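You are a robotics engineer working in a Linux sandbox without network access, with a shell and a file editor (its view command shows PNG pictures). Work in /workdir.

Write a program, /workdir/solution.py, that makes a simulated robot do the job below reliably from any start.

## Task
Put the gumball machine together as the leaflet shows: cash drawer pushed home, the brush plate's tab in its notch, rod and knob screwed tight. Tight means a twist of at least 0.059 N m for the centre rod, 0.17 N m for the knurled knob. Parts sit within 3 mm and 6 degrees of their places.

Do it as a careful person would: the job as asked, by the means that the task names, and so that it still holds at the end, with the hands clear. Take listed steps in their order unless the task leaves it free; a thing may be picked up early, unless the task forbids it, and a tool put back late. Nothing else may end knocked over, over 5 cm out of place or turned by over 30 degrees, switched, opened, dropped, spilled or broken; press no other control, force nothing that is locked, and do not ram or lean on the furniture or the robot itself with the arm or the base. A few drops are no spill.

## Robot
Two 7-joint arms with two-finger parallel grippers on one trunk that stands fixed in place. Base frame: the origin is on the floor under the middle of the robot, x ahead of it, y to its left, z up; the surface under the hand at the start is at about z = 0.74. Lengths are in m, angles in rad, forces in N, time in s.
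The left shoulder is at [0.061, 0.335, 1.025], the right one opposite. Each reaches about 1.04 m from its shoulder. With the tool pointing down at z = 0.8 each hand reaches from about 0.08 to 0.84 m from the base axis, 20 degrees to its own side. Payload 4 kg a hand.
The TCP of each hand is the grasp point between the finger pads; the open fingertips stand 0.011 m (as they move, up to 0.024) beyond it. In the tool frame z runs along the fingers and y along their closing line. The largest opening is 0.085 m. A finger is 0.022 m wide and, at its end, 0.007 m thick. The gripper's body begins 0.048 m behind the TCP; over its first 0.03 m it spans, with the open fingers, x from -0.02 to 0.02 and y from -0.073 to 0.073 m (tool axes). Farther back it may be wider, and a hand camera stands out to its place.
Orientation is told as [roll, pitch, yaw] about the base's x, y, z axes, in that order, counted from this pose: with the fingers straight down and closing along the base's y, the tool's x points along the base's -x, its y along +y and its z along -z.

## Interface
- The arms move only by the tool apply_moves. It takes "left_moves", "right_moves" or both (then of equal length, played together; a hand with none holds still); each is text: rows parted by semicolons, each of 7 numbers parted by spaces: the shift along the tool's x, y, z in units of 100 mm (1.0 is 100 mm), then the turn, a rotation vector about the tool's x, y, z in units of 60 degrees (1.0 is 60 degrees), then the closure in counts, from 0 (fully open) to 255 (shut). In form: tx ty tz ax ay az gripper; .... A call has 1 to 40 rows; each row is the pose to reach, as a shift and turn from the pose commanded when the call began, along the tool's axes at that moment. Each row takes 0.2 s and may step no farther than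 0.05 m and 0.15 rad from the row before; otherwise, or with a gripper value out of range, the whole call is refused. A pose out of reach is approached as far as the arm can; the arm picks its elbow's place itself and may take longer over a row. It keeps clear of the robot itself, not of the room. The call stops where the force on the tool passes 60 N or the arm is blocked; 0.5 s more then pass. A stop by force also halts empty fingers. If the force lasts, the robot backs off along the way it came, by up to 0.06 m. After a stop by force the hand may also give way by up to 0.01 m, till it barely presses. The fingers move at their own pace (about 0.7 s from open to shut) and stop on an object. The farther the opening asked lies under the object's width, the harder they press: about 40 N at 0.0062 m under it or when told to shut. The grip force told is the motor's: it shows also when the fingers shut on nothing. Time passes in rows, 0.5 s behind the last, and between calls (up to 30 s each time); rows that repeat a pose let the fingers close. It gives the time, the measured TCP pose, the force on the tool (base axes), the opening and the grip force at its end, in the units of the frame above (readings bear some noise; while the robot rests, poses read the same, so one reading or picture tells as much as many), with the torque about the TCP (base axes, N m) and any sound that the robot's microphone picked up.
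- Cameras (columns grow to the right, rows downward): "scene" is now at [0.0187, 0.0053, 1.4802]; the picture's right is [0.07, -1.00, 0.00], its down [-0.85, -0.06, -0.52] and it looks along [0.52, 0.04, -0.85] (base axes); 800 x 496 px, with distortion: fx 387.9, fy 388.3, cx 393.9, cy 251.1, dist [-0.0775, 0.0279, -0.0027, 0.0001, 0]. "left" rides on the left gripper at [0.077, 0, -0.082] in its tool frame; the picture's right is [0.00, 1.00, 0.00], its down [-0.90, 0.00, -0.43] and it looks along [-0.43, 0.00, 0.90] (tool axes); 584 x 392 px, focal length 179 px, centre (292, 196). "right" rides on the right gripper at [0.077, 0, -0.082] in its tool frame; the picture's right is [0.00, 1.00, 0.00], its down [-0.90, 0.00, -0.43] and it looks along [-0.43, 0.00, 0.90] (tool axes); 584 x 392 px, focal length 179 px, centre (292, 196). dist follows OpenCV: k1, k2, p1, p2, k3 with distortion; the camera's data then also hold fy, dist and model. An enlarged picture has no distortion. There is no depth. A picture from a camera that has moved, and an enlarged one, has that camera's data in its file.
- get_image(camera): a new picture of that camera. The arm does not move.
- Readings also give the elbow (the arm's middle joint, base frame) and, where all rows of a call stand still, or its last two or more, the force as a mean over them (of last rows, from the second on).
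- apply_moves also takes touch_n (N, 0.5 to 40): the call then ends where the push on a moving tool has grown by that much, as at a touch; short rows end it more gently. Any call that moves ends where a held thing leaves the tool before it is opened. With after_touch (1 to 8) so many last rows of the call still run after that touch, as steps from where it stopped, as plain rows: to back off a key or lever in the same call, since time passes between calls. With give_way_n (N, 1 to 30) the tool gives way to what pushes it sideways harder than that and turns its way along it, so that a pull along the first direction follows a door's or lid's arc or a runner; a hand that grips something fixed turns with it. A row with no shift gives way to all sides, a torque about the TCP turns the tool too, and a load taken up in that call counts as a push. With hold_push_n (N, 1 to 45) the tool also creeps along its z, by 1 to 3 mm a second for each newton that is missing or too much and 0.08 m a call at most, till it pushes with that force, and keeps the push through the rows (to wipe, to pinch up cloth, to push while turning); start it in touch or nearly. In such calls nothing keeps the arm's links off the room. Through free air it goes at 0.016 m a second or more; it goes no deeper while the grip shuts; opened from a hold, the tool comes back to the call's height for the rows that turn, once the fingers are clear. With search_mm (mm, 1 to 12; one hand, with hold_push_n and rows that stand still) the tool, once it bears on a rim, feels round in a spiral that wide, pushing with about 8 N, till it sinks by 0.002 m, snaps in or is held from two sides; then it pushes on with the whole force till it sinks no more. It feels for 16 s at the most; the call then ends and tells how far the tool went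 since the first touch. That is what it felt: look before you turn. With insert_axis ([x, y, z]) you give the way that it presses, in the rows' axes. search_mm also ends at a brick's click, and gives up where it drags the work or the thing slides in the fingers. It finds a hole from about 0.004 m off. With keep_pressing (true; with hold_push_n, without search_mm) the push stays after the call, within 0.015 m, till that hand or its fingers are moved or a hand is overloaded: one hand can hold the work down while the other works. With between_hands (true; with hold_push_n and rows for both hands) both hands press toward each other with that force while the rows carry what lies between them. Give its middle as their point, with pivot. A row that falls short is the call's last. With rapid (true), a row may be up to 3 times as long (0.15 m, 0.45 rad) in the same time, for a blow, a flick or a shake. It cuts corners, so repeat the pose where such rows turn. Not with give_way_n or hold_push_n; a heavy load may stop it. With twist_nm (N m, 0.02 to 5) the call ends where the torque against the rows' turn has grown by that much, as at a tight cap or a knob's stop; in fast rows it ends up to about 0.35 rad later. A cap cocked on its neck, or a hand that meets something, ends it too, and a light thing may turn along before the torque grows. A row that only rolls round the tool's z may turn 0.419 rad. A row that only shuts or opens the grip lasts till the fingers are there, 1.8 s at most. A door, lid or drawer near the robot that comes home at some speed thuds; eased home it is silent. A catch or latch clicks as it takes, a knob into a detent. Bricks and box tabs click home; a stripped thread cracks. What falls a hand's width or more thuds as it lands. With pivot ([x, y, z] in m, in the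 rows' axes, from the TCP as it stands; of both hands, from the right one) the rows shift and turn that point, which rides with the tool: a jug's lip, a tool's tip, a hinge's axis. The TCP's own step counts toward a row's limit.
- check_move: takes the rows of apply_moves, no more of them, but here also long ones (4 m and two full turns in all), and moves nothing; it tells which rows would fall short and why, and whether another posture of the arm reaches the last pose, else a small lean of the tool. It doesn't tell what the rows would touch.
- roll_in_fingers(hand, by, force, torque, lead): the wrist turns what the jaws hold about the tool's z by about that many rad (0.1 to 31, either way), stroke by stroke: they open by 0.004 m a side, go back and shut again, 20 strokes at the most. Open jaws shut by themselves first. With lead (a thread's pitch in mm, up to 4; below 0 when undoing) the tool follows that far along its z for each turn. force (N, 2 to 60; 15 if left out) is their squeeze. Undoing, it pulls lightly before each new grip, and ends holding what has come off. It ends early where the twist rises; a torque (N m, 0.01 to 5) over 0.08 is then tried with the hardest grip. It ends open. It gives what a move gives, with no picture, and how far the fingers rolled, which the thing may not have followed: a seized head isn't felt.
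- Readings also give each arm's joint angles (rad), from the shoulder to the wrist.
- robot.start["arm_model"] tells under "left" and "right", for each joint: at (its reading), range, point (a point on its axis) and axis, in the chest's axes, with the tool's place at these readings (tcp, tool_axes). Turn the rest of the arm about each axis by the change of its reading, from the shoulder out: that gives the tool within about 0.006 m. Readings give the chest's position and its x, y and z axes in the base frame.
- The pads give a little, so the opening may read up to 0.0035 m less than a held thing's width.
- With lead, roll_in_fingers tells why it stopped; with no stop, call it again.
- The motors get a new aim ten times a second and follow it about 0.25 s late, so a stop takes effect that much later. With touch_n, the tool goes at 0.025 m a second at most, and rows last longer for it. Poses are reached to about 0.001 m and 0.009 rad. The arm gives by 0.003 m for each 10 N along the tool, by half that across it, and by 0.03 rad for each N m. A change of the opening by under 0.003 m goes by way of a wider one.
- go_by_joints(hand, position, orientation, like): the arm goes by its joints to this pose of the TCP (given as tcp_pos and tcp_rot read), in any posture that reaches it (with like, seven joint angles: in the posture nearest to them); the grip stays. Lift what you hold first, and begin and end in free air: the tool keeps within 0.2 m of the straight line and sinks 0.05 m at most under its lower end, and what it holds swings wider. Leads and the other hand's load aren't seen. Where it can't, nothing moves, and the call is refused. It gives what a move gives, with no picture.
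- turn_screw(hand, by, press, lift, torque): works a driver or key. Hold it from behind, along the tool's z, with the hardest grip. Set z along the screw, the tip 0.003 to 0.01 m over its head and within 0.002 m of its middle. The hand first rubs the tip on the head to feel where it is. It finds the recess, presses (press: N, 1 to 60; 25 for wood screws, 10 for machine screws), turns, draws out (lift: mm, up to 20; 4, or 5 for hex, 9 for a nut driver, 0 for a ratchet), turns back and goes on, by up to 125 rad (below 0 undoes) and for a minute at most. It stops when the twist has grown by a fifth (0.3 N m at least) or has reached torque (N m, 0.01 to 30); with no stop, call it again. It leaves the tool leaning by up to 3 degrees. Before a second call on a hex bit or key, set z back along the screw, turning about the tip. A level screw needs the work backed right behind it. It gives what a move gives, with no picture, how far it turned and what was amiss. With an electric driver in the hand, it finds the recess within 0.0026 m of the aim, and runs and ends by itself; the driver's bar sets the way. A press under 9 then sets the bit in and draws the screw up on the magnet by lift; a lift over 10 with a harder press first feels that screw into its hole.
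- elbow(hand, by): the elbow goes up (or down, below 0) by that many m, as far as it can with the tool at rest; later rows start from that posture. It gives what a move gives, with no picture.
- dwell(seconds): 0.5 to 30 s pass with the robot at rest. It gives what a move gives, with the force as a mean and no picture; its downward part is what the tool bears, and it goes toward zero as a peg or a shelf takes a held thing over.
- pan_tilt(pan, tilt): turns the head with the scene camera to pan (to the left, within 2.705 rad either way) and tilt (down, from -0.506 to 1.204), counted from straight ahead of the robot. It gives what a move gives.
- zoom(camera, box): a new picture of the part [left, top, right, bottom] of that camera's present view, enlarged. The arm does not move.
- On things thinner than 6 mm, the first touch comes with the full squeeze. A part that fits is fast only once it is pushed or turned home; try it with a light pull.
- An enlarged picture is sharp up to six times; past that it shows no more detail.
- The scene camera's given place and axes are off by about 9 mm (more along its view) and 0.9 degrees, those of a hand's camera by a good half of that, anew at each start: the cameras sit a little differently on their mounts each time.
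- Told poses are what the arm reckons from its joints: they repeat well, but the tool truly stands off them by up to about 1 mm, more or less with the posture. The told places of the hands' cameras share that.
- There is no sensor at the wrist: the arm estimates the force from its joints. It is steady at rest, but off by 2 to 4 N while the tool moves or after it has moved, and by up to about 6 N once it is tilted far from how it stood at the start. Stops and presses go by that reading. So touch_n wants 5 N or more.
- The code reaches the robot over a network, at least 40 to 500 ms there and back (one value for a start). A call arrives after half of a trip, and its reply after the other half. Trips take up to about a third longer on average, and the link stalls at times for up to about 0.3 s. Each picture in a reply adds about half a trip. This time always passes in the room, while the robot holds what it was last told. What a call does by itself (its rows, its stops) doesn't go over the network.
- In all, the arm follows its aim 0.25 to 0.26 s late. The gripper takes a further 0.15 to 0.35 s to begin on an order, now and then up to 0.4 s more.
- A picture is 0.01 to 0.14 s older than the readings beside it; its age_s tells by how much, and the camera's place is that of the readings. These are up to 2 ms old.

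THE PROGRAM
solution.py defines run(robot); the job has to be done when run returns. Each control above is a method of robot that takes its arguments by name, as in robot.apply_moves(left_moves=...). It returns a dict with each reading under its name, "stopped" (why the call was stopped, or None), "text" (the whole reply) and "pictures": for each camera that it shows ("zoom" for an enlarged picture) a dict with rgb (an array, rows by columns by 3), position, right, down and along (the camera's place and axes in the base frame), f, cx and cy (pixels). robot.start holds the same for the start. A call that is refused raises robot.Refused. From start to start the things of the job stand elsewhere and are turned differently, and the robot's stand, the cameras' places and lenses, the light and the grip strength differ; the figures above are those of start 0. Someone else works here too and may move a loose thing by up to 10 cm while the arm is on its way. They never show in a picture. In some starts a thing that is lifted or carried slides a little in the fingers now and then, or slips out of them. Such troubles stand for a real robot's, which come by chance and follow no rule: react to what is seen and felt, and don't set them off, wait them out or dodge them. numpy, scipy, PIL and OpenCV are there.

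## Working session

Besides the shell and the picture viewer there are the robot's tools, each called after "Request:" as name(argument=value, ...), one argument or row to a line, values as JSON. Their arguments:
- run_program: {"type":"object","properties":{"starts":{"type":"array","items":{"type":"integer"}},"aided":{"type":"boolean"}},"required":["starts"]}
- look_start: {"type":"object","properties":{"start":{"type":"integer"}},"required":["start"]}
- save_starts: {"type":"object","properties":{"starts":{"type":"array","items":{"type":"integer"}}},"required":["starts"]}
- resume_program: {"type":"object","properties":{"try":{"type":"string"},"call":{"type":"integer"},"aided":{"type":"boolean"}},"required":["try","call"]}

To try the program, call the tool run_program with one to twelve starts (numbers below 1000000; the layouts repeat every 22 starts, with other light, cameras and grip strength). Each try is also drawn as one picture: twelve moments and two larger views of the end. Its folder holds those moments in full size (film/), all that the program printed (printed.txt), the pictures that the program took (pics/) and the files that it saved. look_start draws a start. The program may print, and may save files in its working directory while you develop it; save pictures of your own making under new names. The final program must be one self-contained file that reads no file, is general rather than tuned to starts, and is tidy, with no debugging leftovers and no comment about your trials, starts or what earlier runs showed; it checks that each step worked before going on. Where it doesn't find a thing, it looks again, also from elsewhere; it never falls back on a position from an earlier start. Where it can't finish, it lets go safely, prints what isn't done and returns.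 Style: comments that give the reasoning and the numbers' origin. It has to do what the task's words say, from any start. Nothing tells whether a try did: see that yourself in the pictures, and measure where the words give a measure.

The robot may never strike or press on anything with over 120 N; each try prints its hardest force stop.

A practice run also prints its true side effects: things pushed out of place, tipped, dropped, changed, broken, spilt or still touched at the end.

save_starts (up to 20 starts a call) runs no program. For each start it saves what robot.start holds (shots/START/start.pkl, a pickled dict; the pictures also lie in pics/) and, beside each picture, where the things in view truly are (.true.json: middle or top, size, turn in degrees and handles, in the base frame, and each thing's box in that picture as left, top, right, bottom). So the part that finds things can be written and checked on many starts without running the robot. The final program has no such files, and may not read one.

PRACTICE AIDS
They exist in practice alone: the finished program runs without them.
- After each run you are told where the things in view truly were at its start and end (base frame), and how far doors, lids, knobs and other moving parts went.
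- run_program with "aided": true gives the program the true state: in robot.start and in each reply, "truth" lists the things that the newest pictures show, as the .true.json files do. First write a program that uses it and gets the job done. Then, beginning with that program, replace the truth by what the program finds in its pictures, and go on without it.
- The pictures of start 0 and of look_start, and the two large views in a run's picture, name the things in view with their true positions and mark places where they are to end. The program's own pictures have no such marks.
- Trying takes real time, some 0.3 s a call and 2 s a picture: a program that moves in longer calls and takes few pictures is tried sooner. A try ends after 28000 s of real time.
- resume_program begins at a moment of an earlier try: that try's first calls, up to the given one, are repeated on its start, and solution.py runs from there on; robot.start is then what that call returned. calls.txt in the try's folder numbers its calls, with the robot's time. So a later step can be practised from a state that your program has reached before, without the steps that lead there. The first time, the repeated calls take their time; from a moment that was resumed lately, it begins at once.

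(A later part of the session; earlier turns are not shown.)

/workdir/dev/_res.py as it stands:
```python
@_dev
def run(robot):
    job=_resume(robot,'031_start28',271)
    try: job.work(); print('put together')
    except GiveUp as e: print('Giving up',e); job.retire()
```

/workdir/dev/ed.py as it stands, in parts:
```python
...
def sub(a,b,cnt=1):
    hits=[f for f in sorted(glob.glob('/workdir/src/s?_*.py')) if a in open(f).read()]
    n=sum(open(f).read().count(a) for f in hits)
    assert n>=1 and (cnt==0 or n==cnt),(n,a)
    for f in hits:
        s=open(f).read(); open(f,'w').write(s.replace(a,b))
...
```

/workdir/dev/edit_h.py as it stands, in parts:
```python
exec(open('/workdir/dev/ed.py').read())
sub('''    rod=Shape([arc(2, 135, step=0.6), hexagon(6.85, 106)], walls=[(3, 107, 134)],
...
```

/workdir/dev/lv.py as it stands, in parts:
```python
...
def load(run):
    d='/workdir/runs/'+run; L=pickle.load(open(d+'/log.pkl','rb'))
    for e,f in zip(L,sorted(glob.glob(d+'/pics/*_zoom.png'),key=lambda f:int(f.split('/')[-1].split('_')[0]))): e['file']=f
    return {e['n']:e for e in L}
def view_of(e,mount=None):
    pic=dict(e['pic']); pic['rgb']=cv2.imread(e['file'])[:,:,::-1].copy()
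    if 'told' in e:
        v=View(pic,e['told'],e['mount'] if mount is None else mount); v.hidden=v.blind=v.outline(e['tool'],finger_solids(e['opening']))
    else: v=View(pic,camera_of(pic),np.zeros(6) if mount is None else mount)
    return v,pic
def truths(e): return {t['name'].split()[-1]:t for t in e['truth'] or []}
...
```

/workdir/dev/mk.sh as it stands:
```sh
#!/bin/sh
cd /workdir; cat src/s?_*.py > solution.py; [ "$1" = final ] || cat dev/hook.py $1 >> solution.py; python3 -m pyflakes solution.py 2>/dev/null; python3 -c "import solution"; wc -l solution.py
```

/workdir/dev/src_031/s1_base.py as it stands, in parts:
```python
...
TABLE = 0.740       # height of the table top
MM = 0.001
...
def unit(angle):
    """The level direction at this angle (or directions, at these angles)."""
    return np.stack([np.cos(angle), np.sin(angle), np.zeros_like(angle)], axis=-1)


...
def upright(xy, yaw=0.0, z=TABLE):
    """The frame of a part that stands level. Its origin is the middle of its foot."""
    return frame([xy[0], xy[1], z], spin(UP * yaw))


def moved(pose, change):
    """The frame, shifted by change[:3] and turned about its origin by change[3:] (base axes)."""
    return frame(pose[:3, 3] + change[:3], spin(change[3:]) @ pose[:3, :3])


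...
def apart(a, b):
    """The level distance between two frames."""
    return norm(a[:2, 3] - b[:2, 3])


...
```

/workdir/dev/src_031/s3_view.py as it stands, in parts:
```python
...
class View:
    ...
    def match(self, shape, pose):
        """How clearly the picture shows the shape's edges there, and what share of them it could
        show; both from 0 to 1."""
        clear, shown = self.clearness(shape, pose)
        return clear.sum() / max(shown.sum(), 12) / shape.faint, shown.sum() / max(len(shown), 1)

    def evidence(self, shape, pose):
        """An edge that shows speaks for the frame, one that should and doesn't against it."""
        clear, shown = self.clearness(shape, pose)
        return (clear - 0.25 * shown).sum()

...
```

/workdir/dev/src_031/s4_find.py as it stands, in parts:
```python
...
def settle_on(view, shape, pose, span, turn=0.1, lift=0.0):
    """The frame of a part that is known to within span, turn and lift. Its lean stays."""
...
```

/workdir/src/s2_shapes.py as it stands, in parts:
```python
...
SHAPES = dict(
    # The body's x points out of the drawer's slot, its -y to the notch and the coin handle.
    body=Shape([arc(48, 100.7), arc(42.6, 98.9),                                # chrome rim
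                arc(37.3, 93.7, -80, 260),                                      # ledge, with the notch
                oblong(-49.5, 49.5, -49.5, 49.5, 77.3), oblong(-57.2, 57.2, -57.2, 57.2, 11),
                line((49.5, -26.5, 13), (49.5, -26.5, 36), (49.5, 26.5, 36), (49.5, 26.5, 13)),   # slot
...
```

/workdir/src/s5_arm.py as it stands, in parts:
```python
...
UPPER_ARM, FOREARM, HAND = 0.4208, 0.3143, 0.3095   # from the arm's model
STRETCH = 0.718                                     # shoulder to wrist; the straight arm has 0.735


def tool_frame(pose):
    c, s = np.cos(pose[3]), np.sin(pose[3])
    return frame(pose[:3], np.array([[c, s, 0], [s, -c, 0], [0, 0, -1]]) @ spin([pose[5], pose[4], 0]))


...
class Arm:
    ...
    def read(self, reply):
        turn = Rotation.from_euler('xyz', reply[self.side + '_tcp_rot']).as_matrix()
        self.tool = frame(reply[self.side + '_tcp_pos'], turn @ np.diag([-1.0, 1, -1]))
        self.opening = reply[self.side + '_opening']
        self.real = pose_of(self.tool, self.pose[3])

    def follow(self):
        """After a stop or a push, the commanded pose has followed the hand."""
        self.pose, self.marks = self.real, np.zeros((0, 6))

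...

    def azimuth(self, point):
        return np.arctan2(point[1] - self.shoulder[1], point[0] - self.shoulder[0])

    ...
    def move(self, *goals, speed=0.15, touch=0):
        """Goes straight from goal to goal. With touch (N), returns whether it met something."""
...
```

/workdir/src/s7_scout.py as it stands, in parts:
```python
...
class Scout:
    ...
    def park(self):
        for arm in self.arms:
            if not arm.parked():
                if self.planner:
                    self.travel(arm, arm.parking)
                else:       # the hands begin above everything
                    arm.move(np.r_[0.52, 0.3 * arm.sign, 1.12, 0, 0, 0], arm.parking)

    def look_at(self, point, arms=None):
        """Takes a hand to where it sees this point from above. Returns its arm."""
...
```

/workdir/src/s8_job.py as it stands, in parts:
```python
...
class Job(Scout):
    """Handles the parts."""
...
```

```bash
cd /workdir; grep -h JOINTS runs/039_start4[4-9]/printed.txt runs/039_start5[0345]/printed.txt | head -30; cat dev/ed.py; cat dev/mkres.sh; cat dev/x5k.py; grep -n "go_by_joints" -r dev/*.py dev/src_*/* | head
```

```text
[344 1153s]   JOINTS right [0.63, 1.0, -0.04, 0.13, 0.04, 2.01, 0.01] elbow [0.3481, -0.1251, 1.2541]
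[383 1141s]   JOINTS left [0.65, 1.05, -0.6, 0.04, 0.59, 2.05, -0.02] elbow [0.3519, 0.1141, 1.2381]
import glob
def sub(a,b,cnt=1):
    hits=[f for f in sorted(glob.glob('/workdir/src/s?_*.py')) if a in open(f).read()]
    n=sum(open(f).read().count(a) for f in hits)
    assert n>=1 and (cnt==0 or n==cnt),(n,a)
    for f in hits:
        s=open(f).read(); open(f,'w').write(s.replace(a,b))
def cut(a,b,new):
    """replace from a up to (not including) b"""
    hits=[f for f in sorted(glob.glob('/workdir/src/s?_*.py')) if a in open(f).read()]
    assert len(hits)==1,(hits,a); s=open(hits[0]).read(); assert s.count(a)==1,a; i=s.index(a); j=s.index(b,i+1) if b else len(s)
    open(hits[0],'w').write(s[:i]+new+s[j:])
#!/bin/sh
# dev/mkres.sh RUN CALL [extra.py] : resume job.work() from that call
cd /workdir; cat > dev/_res.py <<F
@_dev
def run(robot):
    job=_resume(robot,'$1',$2)
    try: job.work(); print('put together')
    except GiveUp as e: print('Giving up',e); job.retire()
F
sh dev/mk.sh "$3 dev/_res.py"
_LEFT = dict(knob=3)
_pick = Job.pick
def _bad_pick(job, name, plan):
    was_tipped = lean_of(job.things[name]) > TIPPED
    if was_tipped: _LEFT[name] = 0
    _pick(job, name, plan)
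    if not _LEFT.get(name): return
    arm = plan.arm; others = without(job.things, name)
    spots, free = job.planner.spots(name, others)
    edge = lookup(job.planner.table.top, spots)
    cost = 0.3 * norm(spots - arm.pose[:3], axis=1) - 6 * np.minimum(free, .1) - 5 * np.minimum(edge, .17)
    high = 0.07 if name == 'knob' else 0.004
    for i in np.argsort(cost)[:60]:
        ps = [p for lean in (1.05, -1.05) for p in job.planner.placings(arm, name, arm.held, spots[i] + high * UP, others, spin(lean * arm.tool[:3, 1]) @ job.things[name][:3, :3])] if name != 'knob' else []
        if name == 'knob':
            for lean in (1.05, -1.05):
                rest = SHAPES[name].laid(spin(lean * arm.tool[:3, 1]) @ job.things[name][:3, :3]); un = arm.pose_for(upright(spots[i]) @ rest, arm.held)[3]
                goal = upright(spots[i], arm.azimuth(spots[i]) - un, TABLE + high) @ rest; pose = arm.pose_for(goal, arm.held)
                ps.append(Plan(job.planner.price(arm, [pose, backed(pose, BACK)], hand_lumps(.046), others), arm, pose, goal))
        p = best_of(ps)
        if p: break
    else:
        _say('NO MISHAP POSSIBLE', name); return
    _LEFT[name] -= 1
    job.go(arm, arm.in_reach(shifted(p.grip, .04 * UP))); arm.move(shifted(p.grip, .003 * UP), speed=.05)
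    at = arm.tool @ arm.held
    arm.release(0.085); job.robot.dwell(seconds=1.5); arm.exit = [backed(arm.pose, BACK)]
    _say('FORCED MISHAP', name)
    raise Setback('forced', name, at)
Job.pick = _bad_pick
```

```bash
cd /workdir; cat > dev/x7.py <<'E'
@_dev
def run(robot):
    np.set_printoptions(precision=2)
    job = Job(robot)
    for arm in job.arms:
        print(arm.side, 'start', robot.start[arm.side + '_joint angles'])
    job.park()
    rep = robot.dwell(seconds=0.5)
    for arm in job.arms:
        j = np.array(rep[arm.side + '_joint angles']); print(arm.side, 'parked', j, rep[arm.side + '_tcp_pos'], rep[arm.side + '_tcp_rot'])
        if j[1] < 0:
            try:
                r = robot.go_by_joints(hand=arm.side, position=[float(v) for v in rep[arm.side + '_tcp_pos']], orientation=[float(v) for v in rep[arm.side + '_tcp_rot']], like=[0, 0.25, 0, 1.2, 0, 1.0, 0])
                print(r['text'])
            except robot.Refused as e: print('refused', e)
E
sh dev/mk.sh dev/x7.py
```

```text
2289 solution.py
```

Request:
run_program(
  starts=[51,52,68,67,69],
  aided=true,
)

```text
start 51: the program ran to its end; ended at 24 s after 6 calls; force stops 0; side effects: none; picture: runs/041_start51/film.png
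truly, at the start (base frame, m): gumball machine body middle [0.684, 0.108, 0.797], turned -165.0 degrees; cash drawer middle [0.526, -0.26, 0.752], turned -168.0 degrees; dispensing wheel middle [0.573, 0.243, 0.753], turned -96.0 degrees; brush plate middle [0.759, 0.365, 0.747], turned -161.0 degrees; machine globe middle [0.842, 0.196, 0.796], turned 93.0 degrees; top ring middle [0.501, 0.073, 0.746], turned -71.0 degrees; machine lid middle [0.676, -0.243, 0.753], turned -135.0 degrees; centre rod middle [0.821, -0.032, 0.819], turned -101.0 degrees; knurled knob middle [0.577, -0.04, 0.749], turned -1.0 degrees
truly, at the end (base frame, m): gumball machine body middle [0.684, 0.108, 0.797], turned -165.0 degrees; cash drawer middle [0.526, -0.26, 0.752], turned -168.0 degrees; dispensing wheel middle [0.573, 0.243, 0.753], turned -96.0 degrees; brush plate middle [0.759, 0.365, 0.747], turned -161.0 degrees; machine globe middle [0.842, 0.196, 0.796], turned 93.0 degrees; top ring middle [0.501, 0.073, 0.746], turned -71.0 degrees; machine lid middle [0.676, -0.243, 0.753], turned -135.0 degrees; centre rod middle [0.821, -0.032, 0.819], turned -101.0 degrees; knurled knob middle [0.577, -0.04, 0.749], turned -1.0 degrees; gumball refill carton middle [0.93, -0.265, 0.89], turned -91.0 degrees
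left start [2.3, -0.674, 1.189, 1.59, 0.634, 1.789, 2.094]
right start [-0.016, 0.353, -0.705, 1.405, 0.225, 1.463, 2.457]
left parked [ 2.51 -0.3   2.25  1.22  0.39  1.04 -0.23] [0.6697, 0.3205, 1.2403] [-0.003, 0.702, 3.14]
clock: 23.9
left_tcp_pos: [0.6698, 0.3207, 1.2402]
left_tcp_rot: [-0.002, 0.705, -3.141]
left_ft_force: [-3.0, 0.6, 0.5]
left_torque: [-0.02, -0.26, -0.13]
left_opening: 0.0851
left_grip_force: 0.2
left_joint angles: [0.045, 0.234, 0.033, 1.203, 0.005, 1.0, -0.019]
left_elbow: [0.1581, 0.3308, 1.4339]
right_tcp_pos: [0.6698, -0.3193, 1.2407]
right_tcp_rot: [0.003, 0.7, 3.142]
right_ft_force: [-3.1, 1.2, -1.8]
right_torque: [0.03, -0.64, -0.1]
right_opening: 0.0851
right_grip_force: 0.0
right_joint angles: [0.014, 0.239, -0.016, 1.194, 0.03, 1.009, -0.037]
right_elbow: [0.1589, -0.3339, 1.4341]
chest position: [-0.0002, -0.0, 1.0248]
chest axes: [[1.0, 0.0, 0.0], [0.0, 1.0, 0.0], [0.0, 0.0, 1.0]]
head pan, tilt: [0.082, 0.843]
right parked [ 0.01  0.24 -0.02  1.19  0.03  1.01 -0.04] [0.6698, -0.3194, 1.2408] [0.003, 0.702, 3.14]
[0 0s] END real 22s cpu 1s

start 52: the program ran to its end; ended at 25 s after 6 calls; force stops 0; side effects: none; picture: runs/041_start52/film.png
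truly, at the start (base frame, m): gumball machine body middle [0.693, 0.283, 0.797], turned 167.0 degrees; cash drawer middle [0.647, -0.041, 0.752], turned 2.0 degrees; dispensing wheel middle [0.538, 0.194, 0.753], turned -18.0 degrees; brush plate middle [0.549, 0.39, 0.747], turned 161.0 degrees; machine globe middle [0.672, 0.505, 0.796], turned -2.0 degrees; top ring middle [0.72, 0.153, 0.746], turned 66.0 degrees; machine lid middle [0.585, -0.202, 0.753], turned 85.0 degrees; centre rod middle [0.661, 0.047, 0.819], turned -103.0 degrees; knurled knob middle [0.51, 0.07, 0.749], turned -94.0 degrees
truly, at the end (base frame, m): gumball machine body middle [0.693, 0.283, 0.797], turned 167.0 degrees; cash drawer middle [0.647, -0.041, 0.752], turned 2.0 degrees; dispensing wheel middle [0.538, 0.194, 0.753], turned -18.0 degrees; brush plate middle [0.549, 0.39, 0.747], turned 161.0 degrees; machine globe middle [0.672, 0.505, 0.796], turned -2.0 degrees; top ring middle [0.72, 0.153, 0.746], turned 66.0 degrees; machine lid middle [0.585, -0.202, 0.753], turned 85.0 degrees; centre rod middle [0.661, 0.047, 0.819], turned -103.0 degrees; knurled knob middle [0.51, 0.07, 0.749], turned -94.0 degrees; gumball refill carton middle [0.93, -0.215, 0.89], turned -91.0 degrees
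left start [2.04, -0.668, 1.494, 1.656, 0.667, 1.55, 2.559]
right start [0.785, 0.326, 0.0, 1.216, 0.0, 1.597, 2.354]
left parked [ 2.56 -0.29  2.33  1.22  0.35  1.03 -0.21] [0.67, 0.3206, 1.2402] [-0.004, 0.7, -3.142]
clock: 24.4
left_tcp_pos: [0.67, 0.3202, 1.2398]
left_tcp_rot: [-0.007, 0.701, 3.136]
left_ft_force: [0.3, 0.5, -0.3]
left_torque: [0.15, 0.06, -0.21]
left_opening: 0.0853
left_grip_force: 0.0
left_joint angles: [0.054, 0.237, 0.044, 1.199, 0.005, 1.005, -0.014]
left_elbow: [0.1591, 0.33, 1.4337]
right_tcp_pos: [0.6696, -0.3201, 1.2398]
right_tcp_rot: [0.0, 0.7, -3.142]
right_ft_force: [0.3, 1.5, 0.7]
right_torque: [-0.23, 0.07, -0.17]
right_opening: 0.0853
right_grip_force: 0.0
right_joint angles: [0.508, 0.26, 0.696, 1.216, -0.278, 1.028, 0.169]
right_elbow: [0.161, -0.2811, 1.4301]
chest position: [-0.0, -0.0001, 1.0246]
chest axes: [[1.0, 0.0, 0.0], [0.0, 1.0, 0.0], [0.0, 0.0, 1.0]]
head pan, tilt: [0.185, 0.848]
right parked [ 0.51  0.26  0.7   1.22 -0.28  1.03  0.17] [0.6696, -0.3201, 1.2399] [0.0, 0.702, -3.142]
[0 0s] END real 22s cpu 1s

start 68: the program ran to its end; ended at 25 s after 6 calls; force stops 0; side effects: none; picture: runs/041_start68/film.png
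truly, at the start (base frame, m): gumball machine body middle [0.607, 0.068, 0.797], turned -21.0 degrees; cash drawer middle [0.533, -0.076, 0.752], turned -20.0 degrees; dispensing wheel middle [0.51, 0.217, 0.753], turned -105.0 degrees; brush plate middle [0.596, 0.425, 0.747], turned 30.0 degrees; machine globe middle [0.691, 0.24, 0.796], turned -79.0 degrees; top ring middle [0.558, -0.301, 0.746], turned -35.0 degrees; machine lid middle [0.766, 0.039, 0.753], turned -136.0 degrees; centre rod middle [0.724, -0.158, 0.819], turned -125.0 degrees; knurled knob middle [0.644, -0.219, 0.749], turned -62.0 degrees
truly, at the end (base frame, m): gumball machine body middle [0.607, 0.068, 0.797], turned -21.0 degrees; cash drawer middle [0.533, -0.076, 0.752], turned -20.0 degrees; dispensing wheel middle [0.51, 0.217, 0.753], turned -105.0 degrees; brush plate middle [0.596, 0.425, 0.747], turned 30.0 degrees; machine globe middle [0.691, 0.24, 0.796], turned -79.0 degrees; top ring middle [0.558, -0.301, 0.746], turned -35.0 degrees; machine lid middle [0.766, 0.039, 0.753], turned -136.0 degrees; centre rod middle [0.724, -0.158, 0.819], turned -125.0 degrees; knurled knob middle [0.644, -0.219, 0.749], turned -62.0 degrees; gumball refill carton middle [0.88, -0.315, 0.89], turned -91.0 degrees; toffee carton middle [0.88, 0.425, 0.89], turned -93.0 degrees
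left start [2.007, -0.29, 1.456, 1.613, 0.29, 1.564, 2.581]
right start [0.257, 0.367, -0.424, 1.264, 0.147, 1.543, 2.482]
left parked [ 2.54 -0.29  2.31  1.22  0.35  1.03 -0.21] [0.6699, 0.3198, 1.2402] [0.003, 0.7, -3.136]
clock: 24.4
left_tcp_pos: [0.6701, 0.32, 1.2403]
left_tcp_rot: [0.002, 0.702, -3.138]
left_ft_force: [3.4, -2.1, -1.5]
left_torque: [0.16, 0.24, 0.18]
left_opening: 0.0852
left_grip_force: 0.1
left_joint angles: [0.045, 0.237, 0.035, 1.196, 0.002, 1.007, -0.017]
left_elbow: [0.159, 0.331, 1.4339]
right_tcp_pos: [0.6696, -0.3203, 1.2399]
right_tcp_rot: [-0.004, 0.702, 3.135]
right_ft_force: [-0.1, -0.7, 0.4]
right_torque: [-0.17, -0.22, -0.08]
right_opening: 0.0852
right_grip_force: 0.0
right_joint angles: [0.175, 0.234, 0.215, 1.206, -0.07, 1.005, 0.026]
right_elbow: [0.1579, -0.3181, 1.4339]
chest position: [-0.0001, 0.0002, 1.0247]
chest axes: [[1.0, 0.0, 0.0], [0.0, 1.0, 0.0], [0.0, 0.0, 1.0]]
head pan, tilt: [-0.005, 0.873]
right parked [ 0.17  0.23  0.21  1.21 -0.07  1.    0.03] [0.6695, -0.3203, 1.2401] [-0.004, 0.702, 3.135]
[0 0s] END real 24s cpu 1s

start 67: the program ran to its end; ended at 17 s after 5 calls; force stops 0; side effects: none; picture: runs/041_start67/film.png
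truly, at the start (base frame, m): gumball machine body middle [0.656, 0.186, 0.797], turned 36.0 degrees; cash drawer middle [0.794, -0.173, 0.752], turned 28.0 degrees; dispensing wheel middle [0.82, 0.109, 0.753], turned -153.0 degrees; brush plate middle [0.539, 0.417, 0.747], turned -106.0 degrees; machine globe middle [0.704, 0.433, 0.796], turned -161.0 degrees; top ring middle [0.494, -0.059, 0.746], turned -124.0 degrees; machine lid middle [0.564, -0.193, 0.753], turned 100.0 degrees; centre rod middle [0.658, -0.033, 0.819], turned -120.0 degrees; knurled knob middle [0.496, -0.136, 0.749], turned 2.0 degrees; peg block middle [0.658, -0.033, 0.753], turned -120.0 degrees; gumball refill carton middle [0.93, -0.265, 0.89], turned -91.0 degrees
truly, at the end (base frame, m): gumball machine body middle [0.656, 0.186, 0.797], turned 36.0 degrees; cash drawer middle [0.794, -0.173, 0.752], turned 28.0 degrees; dispensing wheel middle [0.82, 0.109, 0.753], turned -153.0 degrees; brush plate middle [0.539, 0.417, 0.747], turned -106.0 degrees; machine globe middle [0.704, 0.433, 0.796], turned -161.0 degrees; top ring middle [0.494, -0.059, 0.746], turned -124.0 degrees; machine lid middle [0.564, -0.193, 0.753], turned 100.0 degrees; centre rod middle [0.658, -0.033, 0.819], turned -120.0 degrees; knurled knob middle [0.496, -0.136, 0.749], turned 2.0 degrees; gumball refill carton middle [0.93, -0.265, 0.89], turned -91.0 degrees
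left start [0.78, 0.501, 1.243, 1.59, -0.48, 1.398, -2.632]
right start [0.047, 0.602, -0.679, 1.25, 0.367, 1.412, 2.45]
left parked [ 0.36  0.24  0.47  1.21 -0.18  1.02  0.1 ] [0.6702, 0.3198, 1.2395] [0.003, 0.7, -3.141]
right parked [ 0.04  0.24  0.02  1.19  0.01  1.01 -0.02] [0.6698, -0.32, 1.2408] [0.007, 0.698, -3.136]
[0 0s] END real 17s cpu 1s

start 69: the program ran to its end; ended at 18 s after 5 calls; force stops 0; side effects: none; picture: runs/041_start69/film.png
truly, at the start (base frame, m): gumball machine body middle [0.71, 0.209, 0.797], turned -98.0 degrees; cash drawer middle [0.544, -0.143, 0.752], turned 136.0 degrees; dispensing wheel middle [0.539, 0.271, 0.753], turned -128.0 degrees; brush plate middle [0.482, 0.427, 0.747], turned -4.0 degrees; machine globe middle [0.668, 0.431, 0.796], turned 100.0 degrees; top ring middle [0.76, 0.065, 0.746], turned 74.0 degrees; machine lid middle [0.708, -0.23, 0.753], turned 39.0 degrees; centre rod middle [0.611, -0.02, 0.819], turned -130.0 degrees; knurled knob middle [0.45, 0.124, 0.749], turned -44.0 degrees; toffee carton middle [0.88, 0.475, 0.89], turned -93.0 degrees; peg block middle [0.611, -0.02, 0.753], turned -130.0 degrees
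truly, at the end (base frame, m): gumball machine body middle [0.71, 0.209, 0.797], turned -98.0 degrees; cash drawer middle [0.544, -0.143, 0.752], turned 136.0 degrees; dispensing wheel middle [0.539, 0.271, 0.753], turned -128.0 degrees; brush plate middle [0.482, 0.427, 0.747], turned -4.0 degrees; machine globe middle [0.668, 0.431, 0.796], turned 100.0 degrees; top ring middle [0.76, 0.065, 0.746], turned 74.0 degrees; machine lid middle [0.708, -0.23, 0.753], turned 39.0 degrees; centre rod middle [0.611, -0.02, 0.819], turned -130.0 degrees; knurled knob middle [0.45, 0.124, 0.749], turned -44.0 degrees; gumball refill carton middle [0.88, -0.265, 0.89], turned -91.0 degrees; toffee carton middle [0.88, 0.475, 0.89], turned -93.0 degrees
left start [0.518, 0.415, 0.997, 1.566, -0.353, 1.354, -2.625]
right start [0.733, 0.276, -0.017, 1.354, 0.005, 1.511, 2.393]
left parked [ 0.22  0.24  0.27  1.2  -0.09  1.02  0.04] [0.6699, 0.32, 1.2397] [-0.004, 0.695, 3.14]
right parked [ 0.48  0.26  0.67  1.21 -0.28  1.04  0.17] [0.6701, -0.3201, 1.24] [-0.005, 0.696, -3.142]
[0 0s] END real 17s cpu 1s
```

```bash
cd /workdir; python3 - <<'E'
exec(open('/workdir/dev/ed.py').read())
sub("""STRETCH = 0.718                                     # shoulder to wrist; the straight arm has 0.735
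""","""STRETCH = 0.718                                     # shoulder to wrist; the straight arm has 0.735
PLAIN_POSTURE = [0, 0.24, 0, 1.2, 0, 1.0, 0]        # the joints of a parked arm with none twisted
OVERTURN = np.diag([-1.0, 1, -1])                   # the tool's axes when its told turn is zero
""")
sub("""turn @ np.diag([-1.0, 1, -1]))
        self.opening = reply[self.side + '_opening']
""","""turn @ OVERTURN)
        self.opening, self.joints = reply[self.side + '_opening'], np.array(reply[self.side + '_joint angles'])
""")
sub("""    def azimuth(self, point):
""","""    def untwist(self):
        \"\"\"An arm may begin with its shoulder half a turn round and bent backward. Rows keep it so,
        and it then can't swing across. Parked, it has room to change its posture.\"\"\"
        if abs(self.joints - PLAIN_POSTURE).max() > 1.2:
            turn = Rotation.from_matrix(tool_frame(self.parking)[:3, :3] @ OVERTURN).as_euler('xyz')
            with suppress(self.robot.Refused):      # it may still do as it is
                self.read(self.robot.go_by_joints(hand=self.side, position=self.parking[:3].tolist(),
                                                  orientation=turn.tolist(), like=PLAIN_POSTURE))
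                self.follow()

    def azimuth(self, point):
""")
sub("""                    arm.move(np.r_[0.52, 0.3 * arm.sign, 1.12, 0, 0, 0], arm.parking)
""","""                    arm.move(np.r_[0.52, 0.3 * arm.sign, 1.12, 0, 0, 0], arm.parking)
            arm.untwist()
""")
E
sed -n '/GRASP knob/,$p' runs/039_start50/printed.txt | cut -c1-220 | head -90
```

```text
[322 868s] GRASP knob left h -0.69 t 0.00 cost 0.00
[326 877s]   grasp knob m 0.70/1.00 lean 0.0 err [-0.3 -0.2  0. ] tt0
[329 883s]   opening 24.3
Trying again: the knob has slipped out of the fingers.
[330 884s] DOUBT knob dropped from [440.   21.5 774.8]
[337 900s]   measure_fallen knob m 0.71/1.00 lean 180.0 err [-1.8 -2.5 17.3] tt180
[337 900s]   fallen knob None true [393.  13. 749.] 180
[337 900s]   inspected knob False 
[337 900s]   inspected knob False 
[337 900s]   inspected knob False 
[337 900s] HUNT knob
[340 903s]   measure_fallen knob m 0.16/1.00 lean 90.0 err [26.4  3.1 12.3] tt180
[340 903s]   fallen knob None true [393.  13. 749.] 180
[340 903s]   inspected knob False 
[346 910s]   measure_fallen knob m 0.91/0.41 lean 86.2 err [142.1  39.8  12.4] tt180
[346 910s]   fallen knob mid [541.8  58.2 752.9] lean 86.2 true [393.  13. 749.] 180
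[346 910s] ASIDE knob
Trying again: no hand can take the knob to a free place.
[346 910s] DOUBT knob 
[351 923s]   measure_fallen knob m 0.73/1.00 lean 180.0 err [-1.8 -2.4 17.3] tt180
[351 923s]   fallen knob None true [393.  13. 749.] 180
[351 923s]   inspected knob False 
[351 923s]   inspected knob False 
[351 923s]   inspected knob False 
[351 923s] HUNT knob
[354 927s]   measure_fallen knob m 0.85/0.41 lean 90.0 err [146.1  33.8  12.7] tt180
[354 927s]   fallen knob mid [545.8  52.2 752.7] lean 90.0 true [393.  13. 749.] 180
[354 927s] ASIDE knob
Trying again: no hand can take the knob to a free place.
[354 927s] DOUBT knob 
[359 941s]   measure_fallen knob m 0.70/1.00 lean 180.0 err [-2.1 -2.6 17.3] tt180
[359 941s]   fallen knob None true [393.  13. 749.] 180
[359 941s]   inspected knob False 
[359 941s]   inspected knob False 
[359 941s]   inspected knob False 
[359 941s] HUNT knob
[362 945s]   measure_fallen knob m 0.84/0.44 lean 90.0 err [167.7   6.9  12.7] tt180
[362 945s]   fallen knob mid [567.4  25.4 752.7] lean 90.0 true [393.  13. 749.] 180
[362 945s] ASIDE knob
Trying again: no hand can take the knob to a free place.
[362 945s] DOUBT knob 
[367 958s]   measure_fallen knob m 0.71/1.00 lean 180.0 err [-2.1 -2.6 17.3] tt180
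[367 958s]   fallen knob None true [393.  13. 749.] 180
[367 958s]   inspected knob False 
[367 958s]   inspected knob False 
[367 958s]   inspected knob False 
[367 958s] HUNT knob
[370 962s]   measure_fallen knob m 0.78/0.41 lean 90.0 err [169.9   5.4  12.7] tt180
[370 962s]   fallen knob mid [569.6  23.9 752.7] lean 90.0 true [393.  13. 749.] 180
[370 962s] ASIDE knob
Trying again: no hand can take the knob to a free place.
[370 962s] DOUBT knob 
[375 976s]   measure_fallen knob m 0.69/1.00 lean 180.0 err [-1.7 -2.5 17.3] tt180
[375 976s]   fallen knob None true [393.  13. 749.] 180
[375 976s]   inspected knob False 
[375 976s]   inspected knob False 
[375 976s]   inspected knob False 
[375 976s] HUNT knob
[378 980s]   measure_fallen knob m 0.75/0.41 lean 90.0 err [153.1  26.1  12.7] tt180
[378 980s]   fallen knob mid [553.   44.3 752.7] lean 90.0 true [393.  13. 749.] 180
[378 980s] ASIDE knob
Trying again: no hand can take the knob to a free place.
[378 980s] DOUBT knob 
[383 992s]   measure_fallen knob m 0.70/1.00 lean 180.0 err [-2.  -2.2 17.3] tt180
[383 992s]   fallen knob None true [393.  13. 749.] 180
[383 992s]   inspected knob False 
[383 992s]   inspected knob False 
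[383 992s]   inspected knob False 
[383 992s] HUNT knob
[386 996s]   measure_fallen knob m 0.99/0.45 lean 86.8 err [165.9   8.6  20.5] tt180
[386 996s]   fallen knob mid [565.6  27.  761. ] lean 86.8 true [393.  13. 749.] 180
[386 996s] ASIDE knob
Trying again: no hand can take the knob to a free place.
[386 996s] DOUBT knob 
[391 1010s]   measure_fallen knob m 0.71/1.00 lean 180.0 err [-1.7 -2.3 17.3] tt180
[391 1010s]   fallen knob None true [393.  13. 749.] 180
[391 1010s]   inspected knob False 
[391 1010s]   inspected knob False 
[391 1010s]   inspected knob False 
[391 1010s] HUNT knob
[394 1014s]   measure_fallen knob m 0.93/0.45 lean 86.7 err [166.6   8.1  16.4] tt180
[394 1014s]   fallen knob mid [566.3  26.5 756.9] lean 86.7 true [393.  13. 749.] 180
[394 1014s] ASIDE knob
Trying again: no hand can take the knob to a free place.
[394 1014s] DOUBT knob 
[399 1028s]   measure_fallen knob m 0.69/1.00 lean 180.0 err [-1.8 -2.6 17.3] tt180
[399 1028s]   fallen knob None true [393.  13. 749.] 180
[399 1028s]   inspected knob False 
[399 1028s]   inspected knob False 
[399 1028s]   inspected knob False 
```

```bash
cd /workdir; cat dev/lv.py; cat dev/t10.py; grep -n -B8 -A14 "HUNT globe" runs/039_start49/printed.txt | cut -c1-200 | head -120
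```

```text
import pickle,sys,time,glob,json
for f in sorted(glob.glob('/workdir/src/s?_*.py')): exec(open(f).read())
exec(open('/workdir/dev/vt.py').read().split("np.set_printoptions")[1].join(["np.set_printoptions",""]))
def load(run):
    d='/workdir/runs/'+run; L=pickle.load(open(d+'/log.pkl','rb'))
    for e,f in zip(L,sorted(glob.glob(d+'/pics/*_zoom.png'),key=lambda f:int(f.split('/')[-1].split('_')[0]))): e['file']=f
    return {e['n']:e for e in L}
def view_of(e,mount=None):
    pic=dict(e['pic']); pic['rgb']=cv2.imread(e['file'])[:,:,::-1].copy()
    if 'told' in e:
        v=View(pic,e['told'],e['mount'] if mount is None else mount); v.hidden=v.blind=v.outline(e['tool'],finger_solids(e['opening']))
    else: v=View(pic,camera_of(pic),np.zeros(6) if mount is None else mount)
    return v,pic
def truths(e): return {t['name'].split()[-1]:t for t in e['truth'] or []}
if __name__=='__main__' and sys.argv[0].endswith('lv.py'):
    L=load(sys.argv[1]); ims=[]
    for n in map(int,sys.argv[3:]):
        e=L[n]; v,pic=view_of(e)
        im=drawv(v,pic,[((MOUNTED if m else SHAPES)[nm],T) for nm,m,T in e.get('fits',[])]); cv2.putText(im,'%d %s'%(n,e.get('why','')),(5,15),0,.5,(255,255,255)); ims.append(im)
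    mosaic(ims,int(sys.argv[2]),size=(584,392))
exec(open('/workdir/dev/lv.py').read())
class R: start=pickle.load(open('/workdir/shots/0/start.pkl','rb'))
def state(run,n):
    job=Job(R); L=load(run); S=pickle.load(open('/workdir/runs/'+run+'/states.pkl','rb'))
    a,b=pickle.loads(S[n]); vars(job).update(a)
    for arm,x in zip(job.arms,b): vars(arm).update(x)
    e=[e for k,e in L.items() if e['cam']=='scene' and k<=n][-1]
    v,pic=view_of(e,job.scene_mount); job.chart(v)
    return job,L
if sys.argv[0].endswith('t10.py'):
    job,L=state(sys.argv[1],int(sys.argv[2])); name=sys.argv[3]; P=job.planner; th=job.things; part=th[name]
    np.set_printoptions(precision=2)
    print({k:v[:2,3] for k,v in th.items()},part[:3,2])
    for arm in job.arms:
        for pose in grip_poses(name,part,arm.azimuth(part[:3,3]),np.inf):
            poses = [pose, backed(pose, BACK / 2), backed(pose, BACK), shifted(pose, rise_of(name, part) * UP)]
            sw=along(poses,np.r_[hand_lumps(GRIPS[name].opening), hand_lumps(GRIPS[name].width)])
            over = sw[..., 2] - sw[..., 4] - TABLE - 0.005 * (sw[..., 4] > 0.015)
            if over.min()>-.02: print(arm.side,pose,[int(arm.reaches(p)) for p in poses],'gap %.3f room %.3f over %.4f'%(gaps(sw,around(th,name,part)).min(),P.room(sw).min(),over.min()))
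    print(P.aside(name,th,np.zeros((0,5)),th['body']))
4-[17 45s]   measure lid m 0.91/1.00 lean 0.0 err [-3.8  1.  -4. ] tt0
5-[20 51s]   measure wheel m 0.92/1.00 lean 0.0 err [-3.9 -0.7 -2.9] tt0
6-[23 56s]   measure drawer m 0.79/1.00 lean 0.0 err [-2.7  3.6 -3.9] y0.7 tt0
7-[26 63s]   measure ring m 0.83/1.00 lean 0.0 err [-3.4  0.  -5.6] tt0
8-[29 68s]   measure plate m 0.71/1.00 lean 0.0 err [-4.  -2.1 -4. ] y144.8 tt0
9-[29 68s]   inspected plate True err [-4.  -2.1  0. ] y0.7 tt0
10-[33 79s]   measure globe m 0.39/1.00 lean 0.0 err [ -2.9  -1.  -13.6] tt0
11-[33 79s]   inspected globe False 
12:[33 79s] HUNT globe
13-[42 91s]   measure globe m 0.16/1.00 lean 0.0 err [-129.2 -542.1  -19.6] tt0
14-[42 91s]   inspected globe False 
15-[51 106s]   measure globe m 0.19/0.92 lean 0.0 err [-113.5  -96.5   -5.5] tt0
16-[51 106s]   inspected globe False 
17-Trying again: the globe is not to be found.
18-[89 187s] DOUBT globe 
19-[94 199s]   measure globe m 0.37/1.00 lean 0.0 err [ -2.8  -1.1 -13.8] tt0
20-[94 199s]   inspected globe False 
21:[94 199s] HUNT globe
22-[103 212s]   measure globe m 0.16/1.00 lean 0.0 err [-130.3 -543.9  -16.1] tt0
23-[103 212s]   inspected globe False 
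24-[109 222s]   measure globe m 0.46/1.00 lean 0.0 err [ -3.7  -1.9 -17.3] tt0
25-[109 222s] HUNT knob
26-[112 228s]   measure knob m 0.45/1.00 lean 0.0 err [ -2.7   4.2 -20.4] tt0
27-[131 277s] calibrated left [-1.  -2.5  3.4  5.2 -1.1 -2. ]
28-[151 331s] calibrated right [ 1.8 -2.  -4.4  2.4 -1.8  6.5]
29-[153 338s] scene [  2.2   2.4   7.6  11.7 -10.3   8.1] | body [-0.1  0.1  0. ] y0.1 rod [-0.3 -0.   0. ] y0.5 block [-0.3 -0.   0. ] y0.5 lid [-0.1 -0.3  0. ] wheel [-0.1  0.   0. ] drawer [-0.7  0
30-[154 338s] SLIDE [-40. -20.]
31-[154 338s] GRASP body right h 0.61 t 0.00 cost 0.00
32-[158 350s]   grasp body m 0.79/0.91 lean 0.0 err [0.1 0.1 0. ] y-0.4 tt0
33-[161 356s]   opening 14.1
34-[169 368s]   measure body m 0.19/0.98 lean 0.0 err [ 1.5 24.2  0. ] y57.6 tt0
35-[169 368s]   inspected body False 
```

```bash
cd /workdir; python3 dev/lv.py 039_start50 2 337 346 333 362; cp pics/m1.png pics/m2.png; python3 dev/lv.py 039_start49 3 33 94 109 112 169; sed -n 30,60p runs/039_start49/printed.txt | cut -c1-200;  grep -n -B4 -A6 "HUNT knob" runs/039_start55/printed.txt | cut -c1-200
```

```text
[154 338s] SLIDE [-40. -20.]
[154 338s] GRASP body right h 0.61 t 0.00 cost 0.00
[158 350s]   grasp body m 0.79/0.91 lean 0.0 err [0.1 0.1 0. ] y-0.4 tt0
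[161 356s]   opening 14.1
[169 368s]   measure body m 0.19/0.98 lean 0.0 err [ 1.5 24.2  0. ] y57.6 tt0
[169 368s]   inspected body False 
Trying again: the body has not arrived.
[169 368s] DOUBT body 
[174 383s]   measure body m 0.68/1.00 lean 0.0 err [ 0.2 -0.3  0. ] y-90.6 tt0
[174 383s]   inspected body True err [ 0.2 -0.3  0. ] y-0.6 tt0
[174 383s] SLIDE [20. 40.]
[174 383s] GRASP body right h 0.58 t 0.00 cost 0.00
[179 400s]   grasp body m 0.76/0.91 lean 0.0 err [ 0.4 -0.3  0. ] y-0.7 tt0
[182 407s]   opening 13.7
[190 419s]   measure body m 0.72/1.00 lean 0.0 err [ 0.2 -0.2  0. ] y-0.2 tt0
[190 419s]   inspected body True err [ 0.2 -0.2  0. ] y-0.2 tt0
[193 426s] GRASP drawer right h -0.87 t 0.00 cost 0.48
[197 436s]   grasp drawer m 0.82/1.00 lean 0.0 err [-0.7  0.2  0. ] y0.3 tt0
[200 443s]   opening 14.1
[205 453s]   look_in_hand drawer m 0.78/0.79 lean 0.1 err [-0.2 -0.2  0.6] y-0.3 tt0
[205 453s]   look_in_hand drawer m 0.80/0.79 lean 0.1 err [-0.2 -0.2  0.6] y-0.3 tt0
[205 453s]   held: grip point at [ 0.4  0.1 16.1] lean 0.1
[207 455s]   sight body m 0.52/0.25 lean 0.0 err [ 0.4 -0.8  0. ] y-0.1 tt0
[218 480s]   drawer_gap body m 0.61/0.97 lean 0.0 err [-0.2  0.3  0. ] y-0.5 tt0
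[218 480s]   drawer_gap drawer m 0.69/1.00 lean 0.0 err [ 0.2 -0.5  0. ] y-0.5 tt0
[218 480s]   gap 27.0
[222 492s]   MOVED drawer [-12.  24.   0.] yaw 0.0 tilt 0
[227 500s]   drawer_gap body m 0.63/0.98 lean 0.0 err [-0.1  0.4  0. ] y-0.3 tt0
[227 500s]   drawer_gap drawer m 0.54/1.00 lean 0.0 err [ 0.3 -0.3  0. ] y-0.3 tt0
[227 500s]   gap 0.2
[229 506s] GRASP wheel left h -0.61 t 0.00 cost 0.00
9-[30 74s]   inspected plate True err [-5.4  6.   0. ] y-1.2 tt0
10-[33 78s]   measure globe m 0.71/1.00 lean 0.0 err [-7.6  3.7 -7.9] tt0
11-[36 84s]   measure knob m 0.38/1.00 lean 0.0 err [ -3.2   9.9 -27.4] tt0
12-[36 84s]   inspected knob False 
13:[36 84s] HUNT knob
14-[42 90s]   measure knob m 0.20/1.00 lean 0.0 err [ 55.5 121.1 -32.1] tt0
15-[42 90s]   inspected knob False 
16-[45 93s]   measure knob m 0.46/1.00 lean 0.0 err [ -3.9   8.6 -16.2] tt0
17-[64 138s] calibrated left [  3.   -4.2  -8.7   3.6   5.4 -11.7]
18-[84 189s] calibrated right [ -0.7  -4.7 -17.    4.4  -2.6   3.7]
19-[86 196s] scene [-1.4  0.1 12.4  1.7 -9.8  9.7] | body [ 0.1 -0.2  0. ] y-0.1 rod [-0.6  0.8  0. ] y0.2 block [-0.6  0.8  0. ] y0.2 lid [-0.1 -0.   0. ] wheel [-0.5  0.6  0. ] drawer [0.2 0.4 0. ] Traceback (most recent call last):
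  File "/workdir/dev/lv.py", line 18, in <module>
    e=L[n]; v,pic=view_of(e)
      ~^^^
KeyError: 333
```

View /workdir/pics/m2.png

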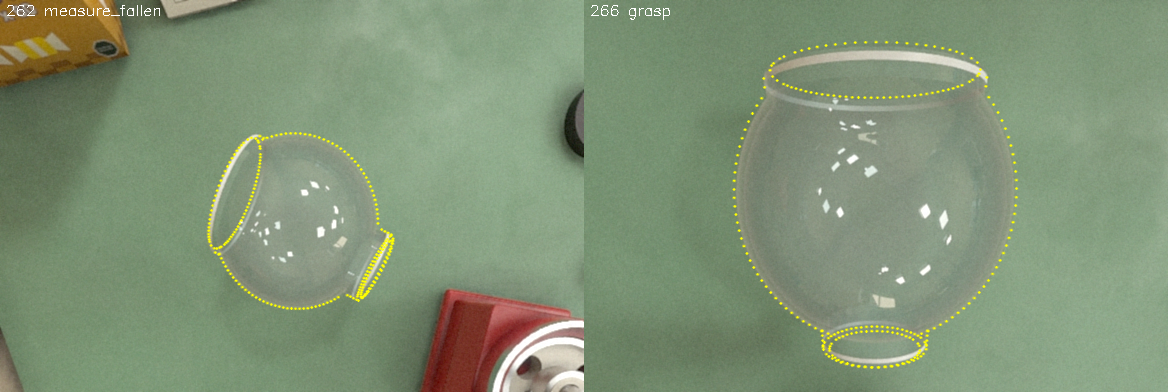

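View /workdir/pics/m1.png

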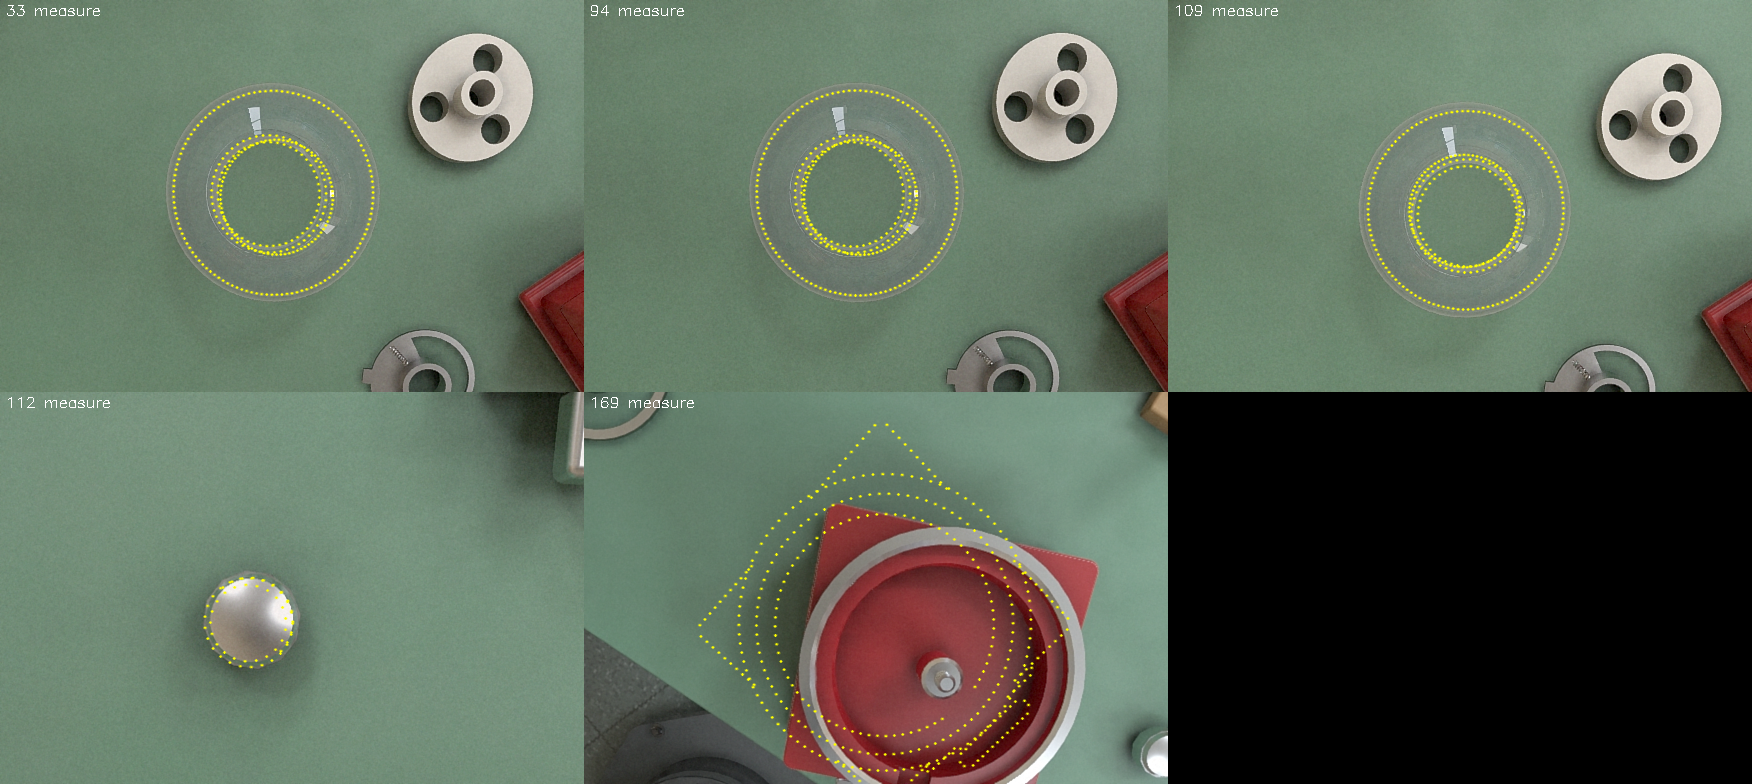

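```bash
cd /workdir; cat > dev/v20.py <<'E'
exec(open('/workdir/dev/lv.py').read())
def tpose(t):
    n=t['name'].split()[-1]; y=np.radians(t['yaw']); c=np.array(t['centre'])
    c=c+{'body':.006,'plate':.0027}.get(n,0)*unit(y+np.pi/2)
    return upright(c,y,t['foot_top_z'][0])
L=load('039_start49')
for n in (158,169,174):
    print(n,[(k,t['centre'],t['yaw']) for k,t in truths(L[n]).items() if k=='body'])
for run,n,name in (('039_start49',33,'globe'),('039_start49',109,'globe'),('039_start49',112,'knob'),('039_start55',36,'knob'),('039_start55',45,'knob')):
    L=load(run); e=L[n]; mount=[x for x in L.values() if x['cam']==e['cam']][-1]['mount']
    v,pic=view_of(e,mount); T=tpose(truths(e)[name]); sh=SHAPES[name]
    P=settle_on(v,sh,T,.004)
    print(run,n,name,'true mount',v.match(sh,P),v.evidence(sh,P),(P-T)[:3,3]*1000,'eye off',apart(upright(v.eye),T),v.eye[2]-TABLE)
    v,pic=view_of(e)
    for dz in np.arange(-24,25,4):
        P=settle_on(v,sh,moved(T,np.r_[0,0,dz*MM,0,0,0]),.012); print('%d:%.2f/%.0f'%(dz,v.match(sh,P)[0],v.evidence(sh,P)),end=' ')
    print()
E
python3 dev/v20.py; sed -n 150,172p runs/039_start49/calls.txt; python3 dev/lv.py 039_start50 2 337 346 340 362
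```

```text
158 [('body', [0.57, 0.021, 0.797], -62.0)]
169 [('body', [0.52, -0.033, 0.797], -66.0)]
174 [('body', [0.52, -0.033, 0.797], -66.0)]
039_start49 33 globe true mount (np.float64(0.6452548152597507), np.float64(1.0)) 79.86115566234021 [-0.038 -0.503  0.   ] eye off 0.011916282264181118 0.3072421167740751
-24:0.37/14 -20:0.39/20 -16:0.40/20 -12:0.41/23 -8:0.36/11 -4:0.39/18 0:0.43/29 4:0.67/86 8:0.40/20 12:0.30/-2 16:0.24/-17 20:0.23/-19 24:0.21/-26 
039_start49 109 globe true mount (np.float64(0.6874286567233251), np.float64(1.0)) 89.982877613598 [ 0.074 -0.104  0.   ] eye off 0.0054435646958931935 0.3067430460576017
-24:0.39/19 -20:0.47/39 -16:0.46/35 -12:0.45/33 -8:0.39/20 -4:0.36/11 0:0.39/18 4:0.64/78 8:0.39/19 12:0.31/-1 16:0.26/-12 20:0.21/-25 24:0.23/-20 
039_start49 112 knob true mount (np.float64(0.6781585068113382), np.float64(1.0)) 25.26135190186894 [0.435 0.243 0.   ] eye off 0.015887398576164256 0.29424304605760176
-24:0.46/12 -20:0.48/13 -16:0.45/11 -12:0.42/10 -8:0.39/8 -4:0.40/9 0:0.62/21 4:0.70/26 8:0.72/27 12:0.59/20 16:0.48/13 20:0.34/5 24:0.36/7 
039_start55 36 knob true mount (np.float64(0.65826559436548), np.float64(1.0)) 24.087670067563327 [0.02  1.003 0.   ] eye off 0.021883812450520547 0.3053068521293665
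-24:0.41/9 -20:0.33/5 -16:0.50/15 -12:0.58/19 -8:0.66/24 -4:0.67/25 0:0.62/22 4:0.51/15 8:0.48/14 12:0.31/3 16:0.36/6 20:0.37/7 24:0.37/7 
039_start55 45 knob true mount (np.float64(0.6798992411298177), np.float64(1.0)) 24.934155985529422 [-0.101  1.099  0.   ] eye off 0.0055159335656160035 0.30516030164309615
-24:0.45/12 -20:0.44/11 -16:0.46/13 -12:0.55/18 -8:0.67/25 -4:0.72/28 0:0.64/22 4:0.51/15 8:0.50/15 12:0.36/6 16:0.33/4 20:0.45/12 24:0.34/5 
150 330.9 s dwell
151 331.1 s zoom
152 337.9 s apply_moves
153 338.1 s zoom
154 339.0 s zoom
155 343.3 s apply_moves
156 348.4 s apply_moves
157 349.6 s dwell
158 349.9 s zoom
159 351.1 s apply_moves
160 354.4 s apply_moves
161 355.9 s apply_moves
162 357.3 s apply_moves
163 359.6 s apply_moves
164 360.9 s apply_moves
165 363.2 s apply_moves
166 365.0 s apply_moves
167 366.5 s apply_moves
168 367.7 s dwell
169 367.9 s zoom
170 375.2 s apply_moves
171 375.5 s zoom
172 382.0 s apply_moves
```

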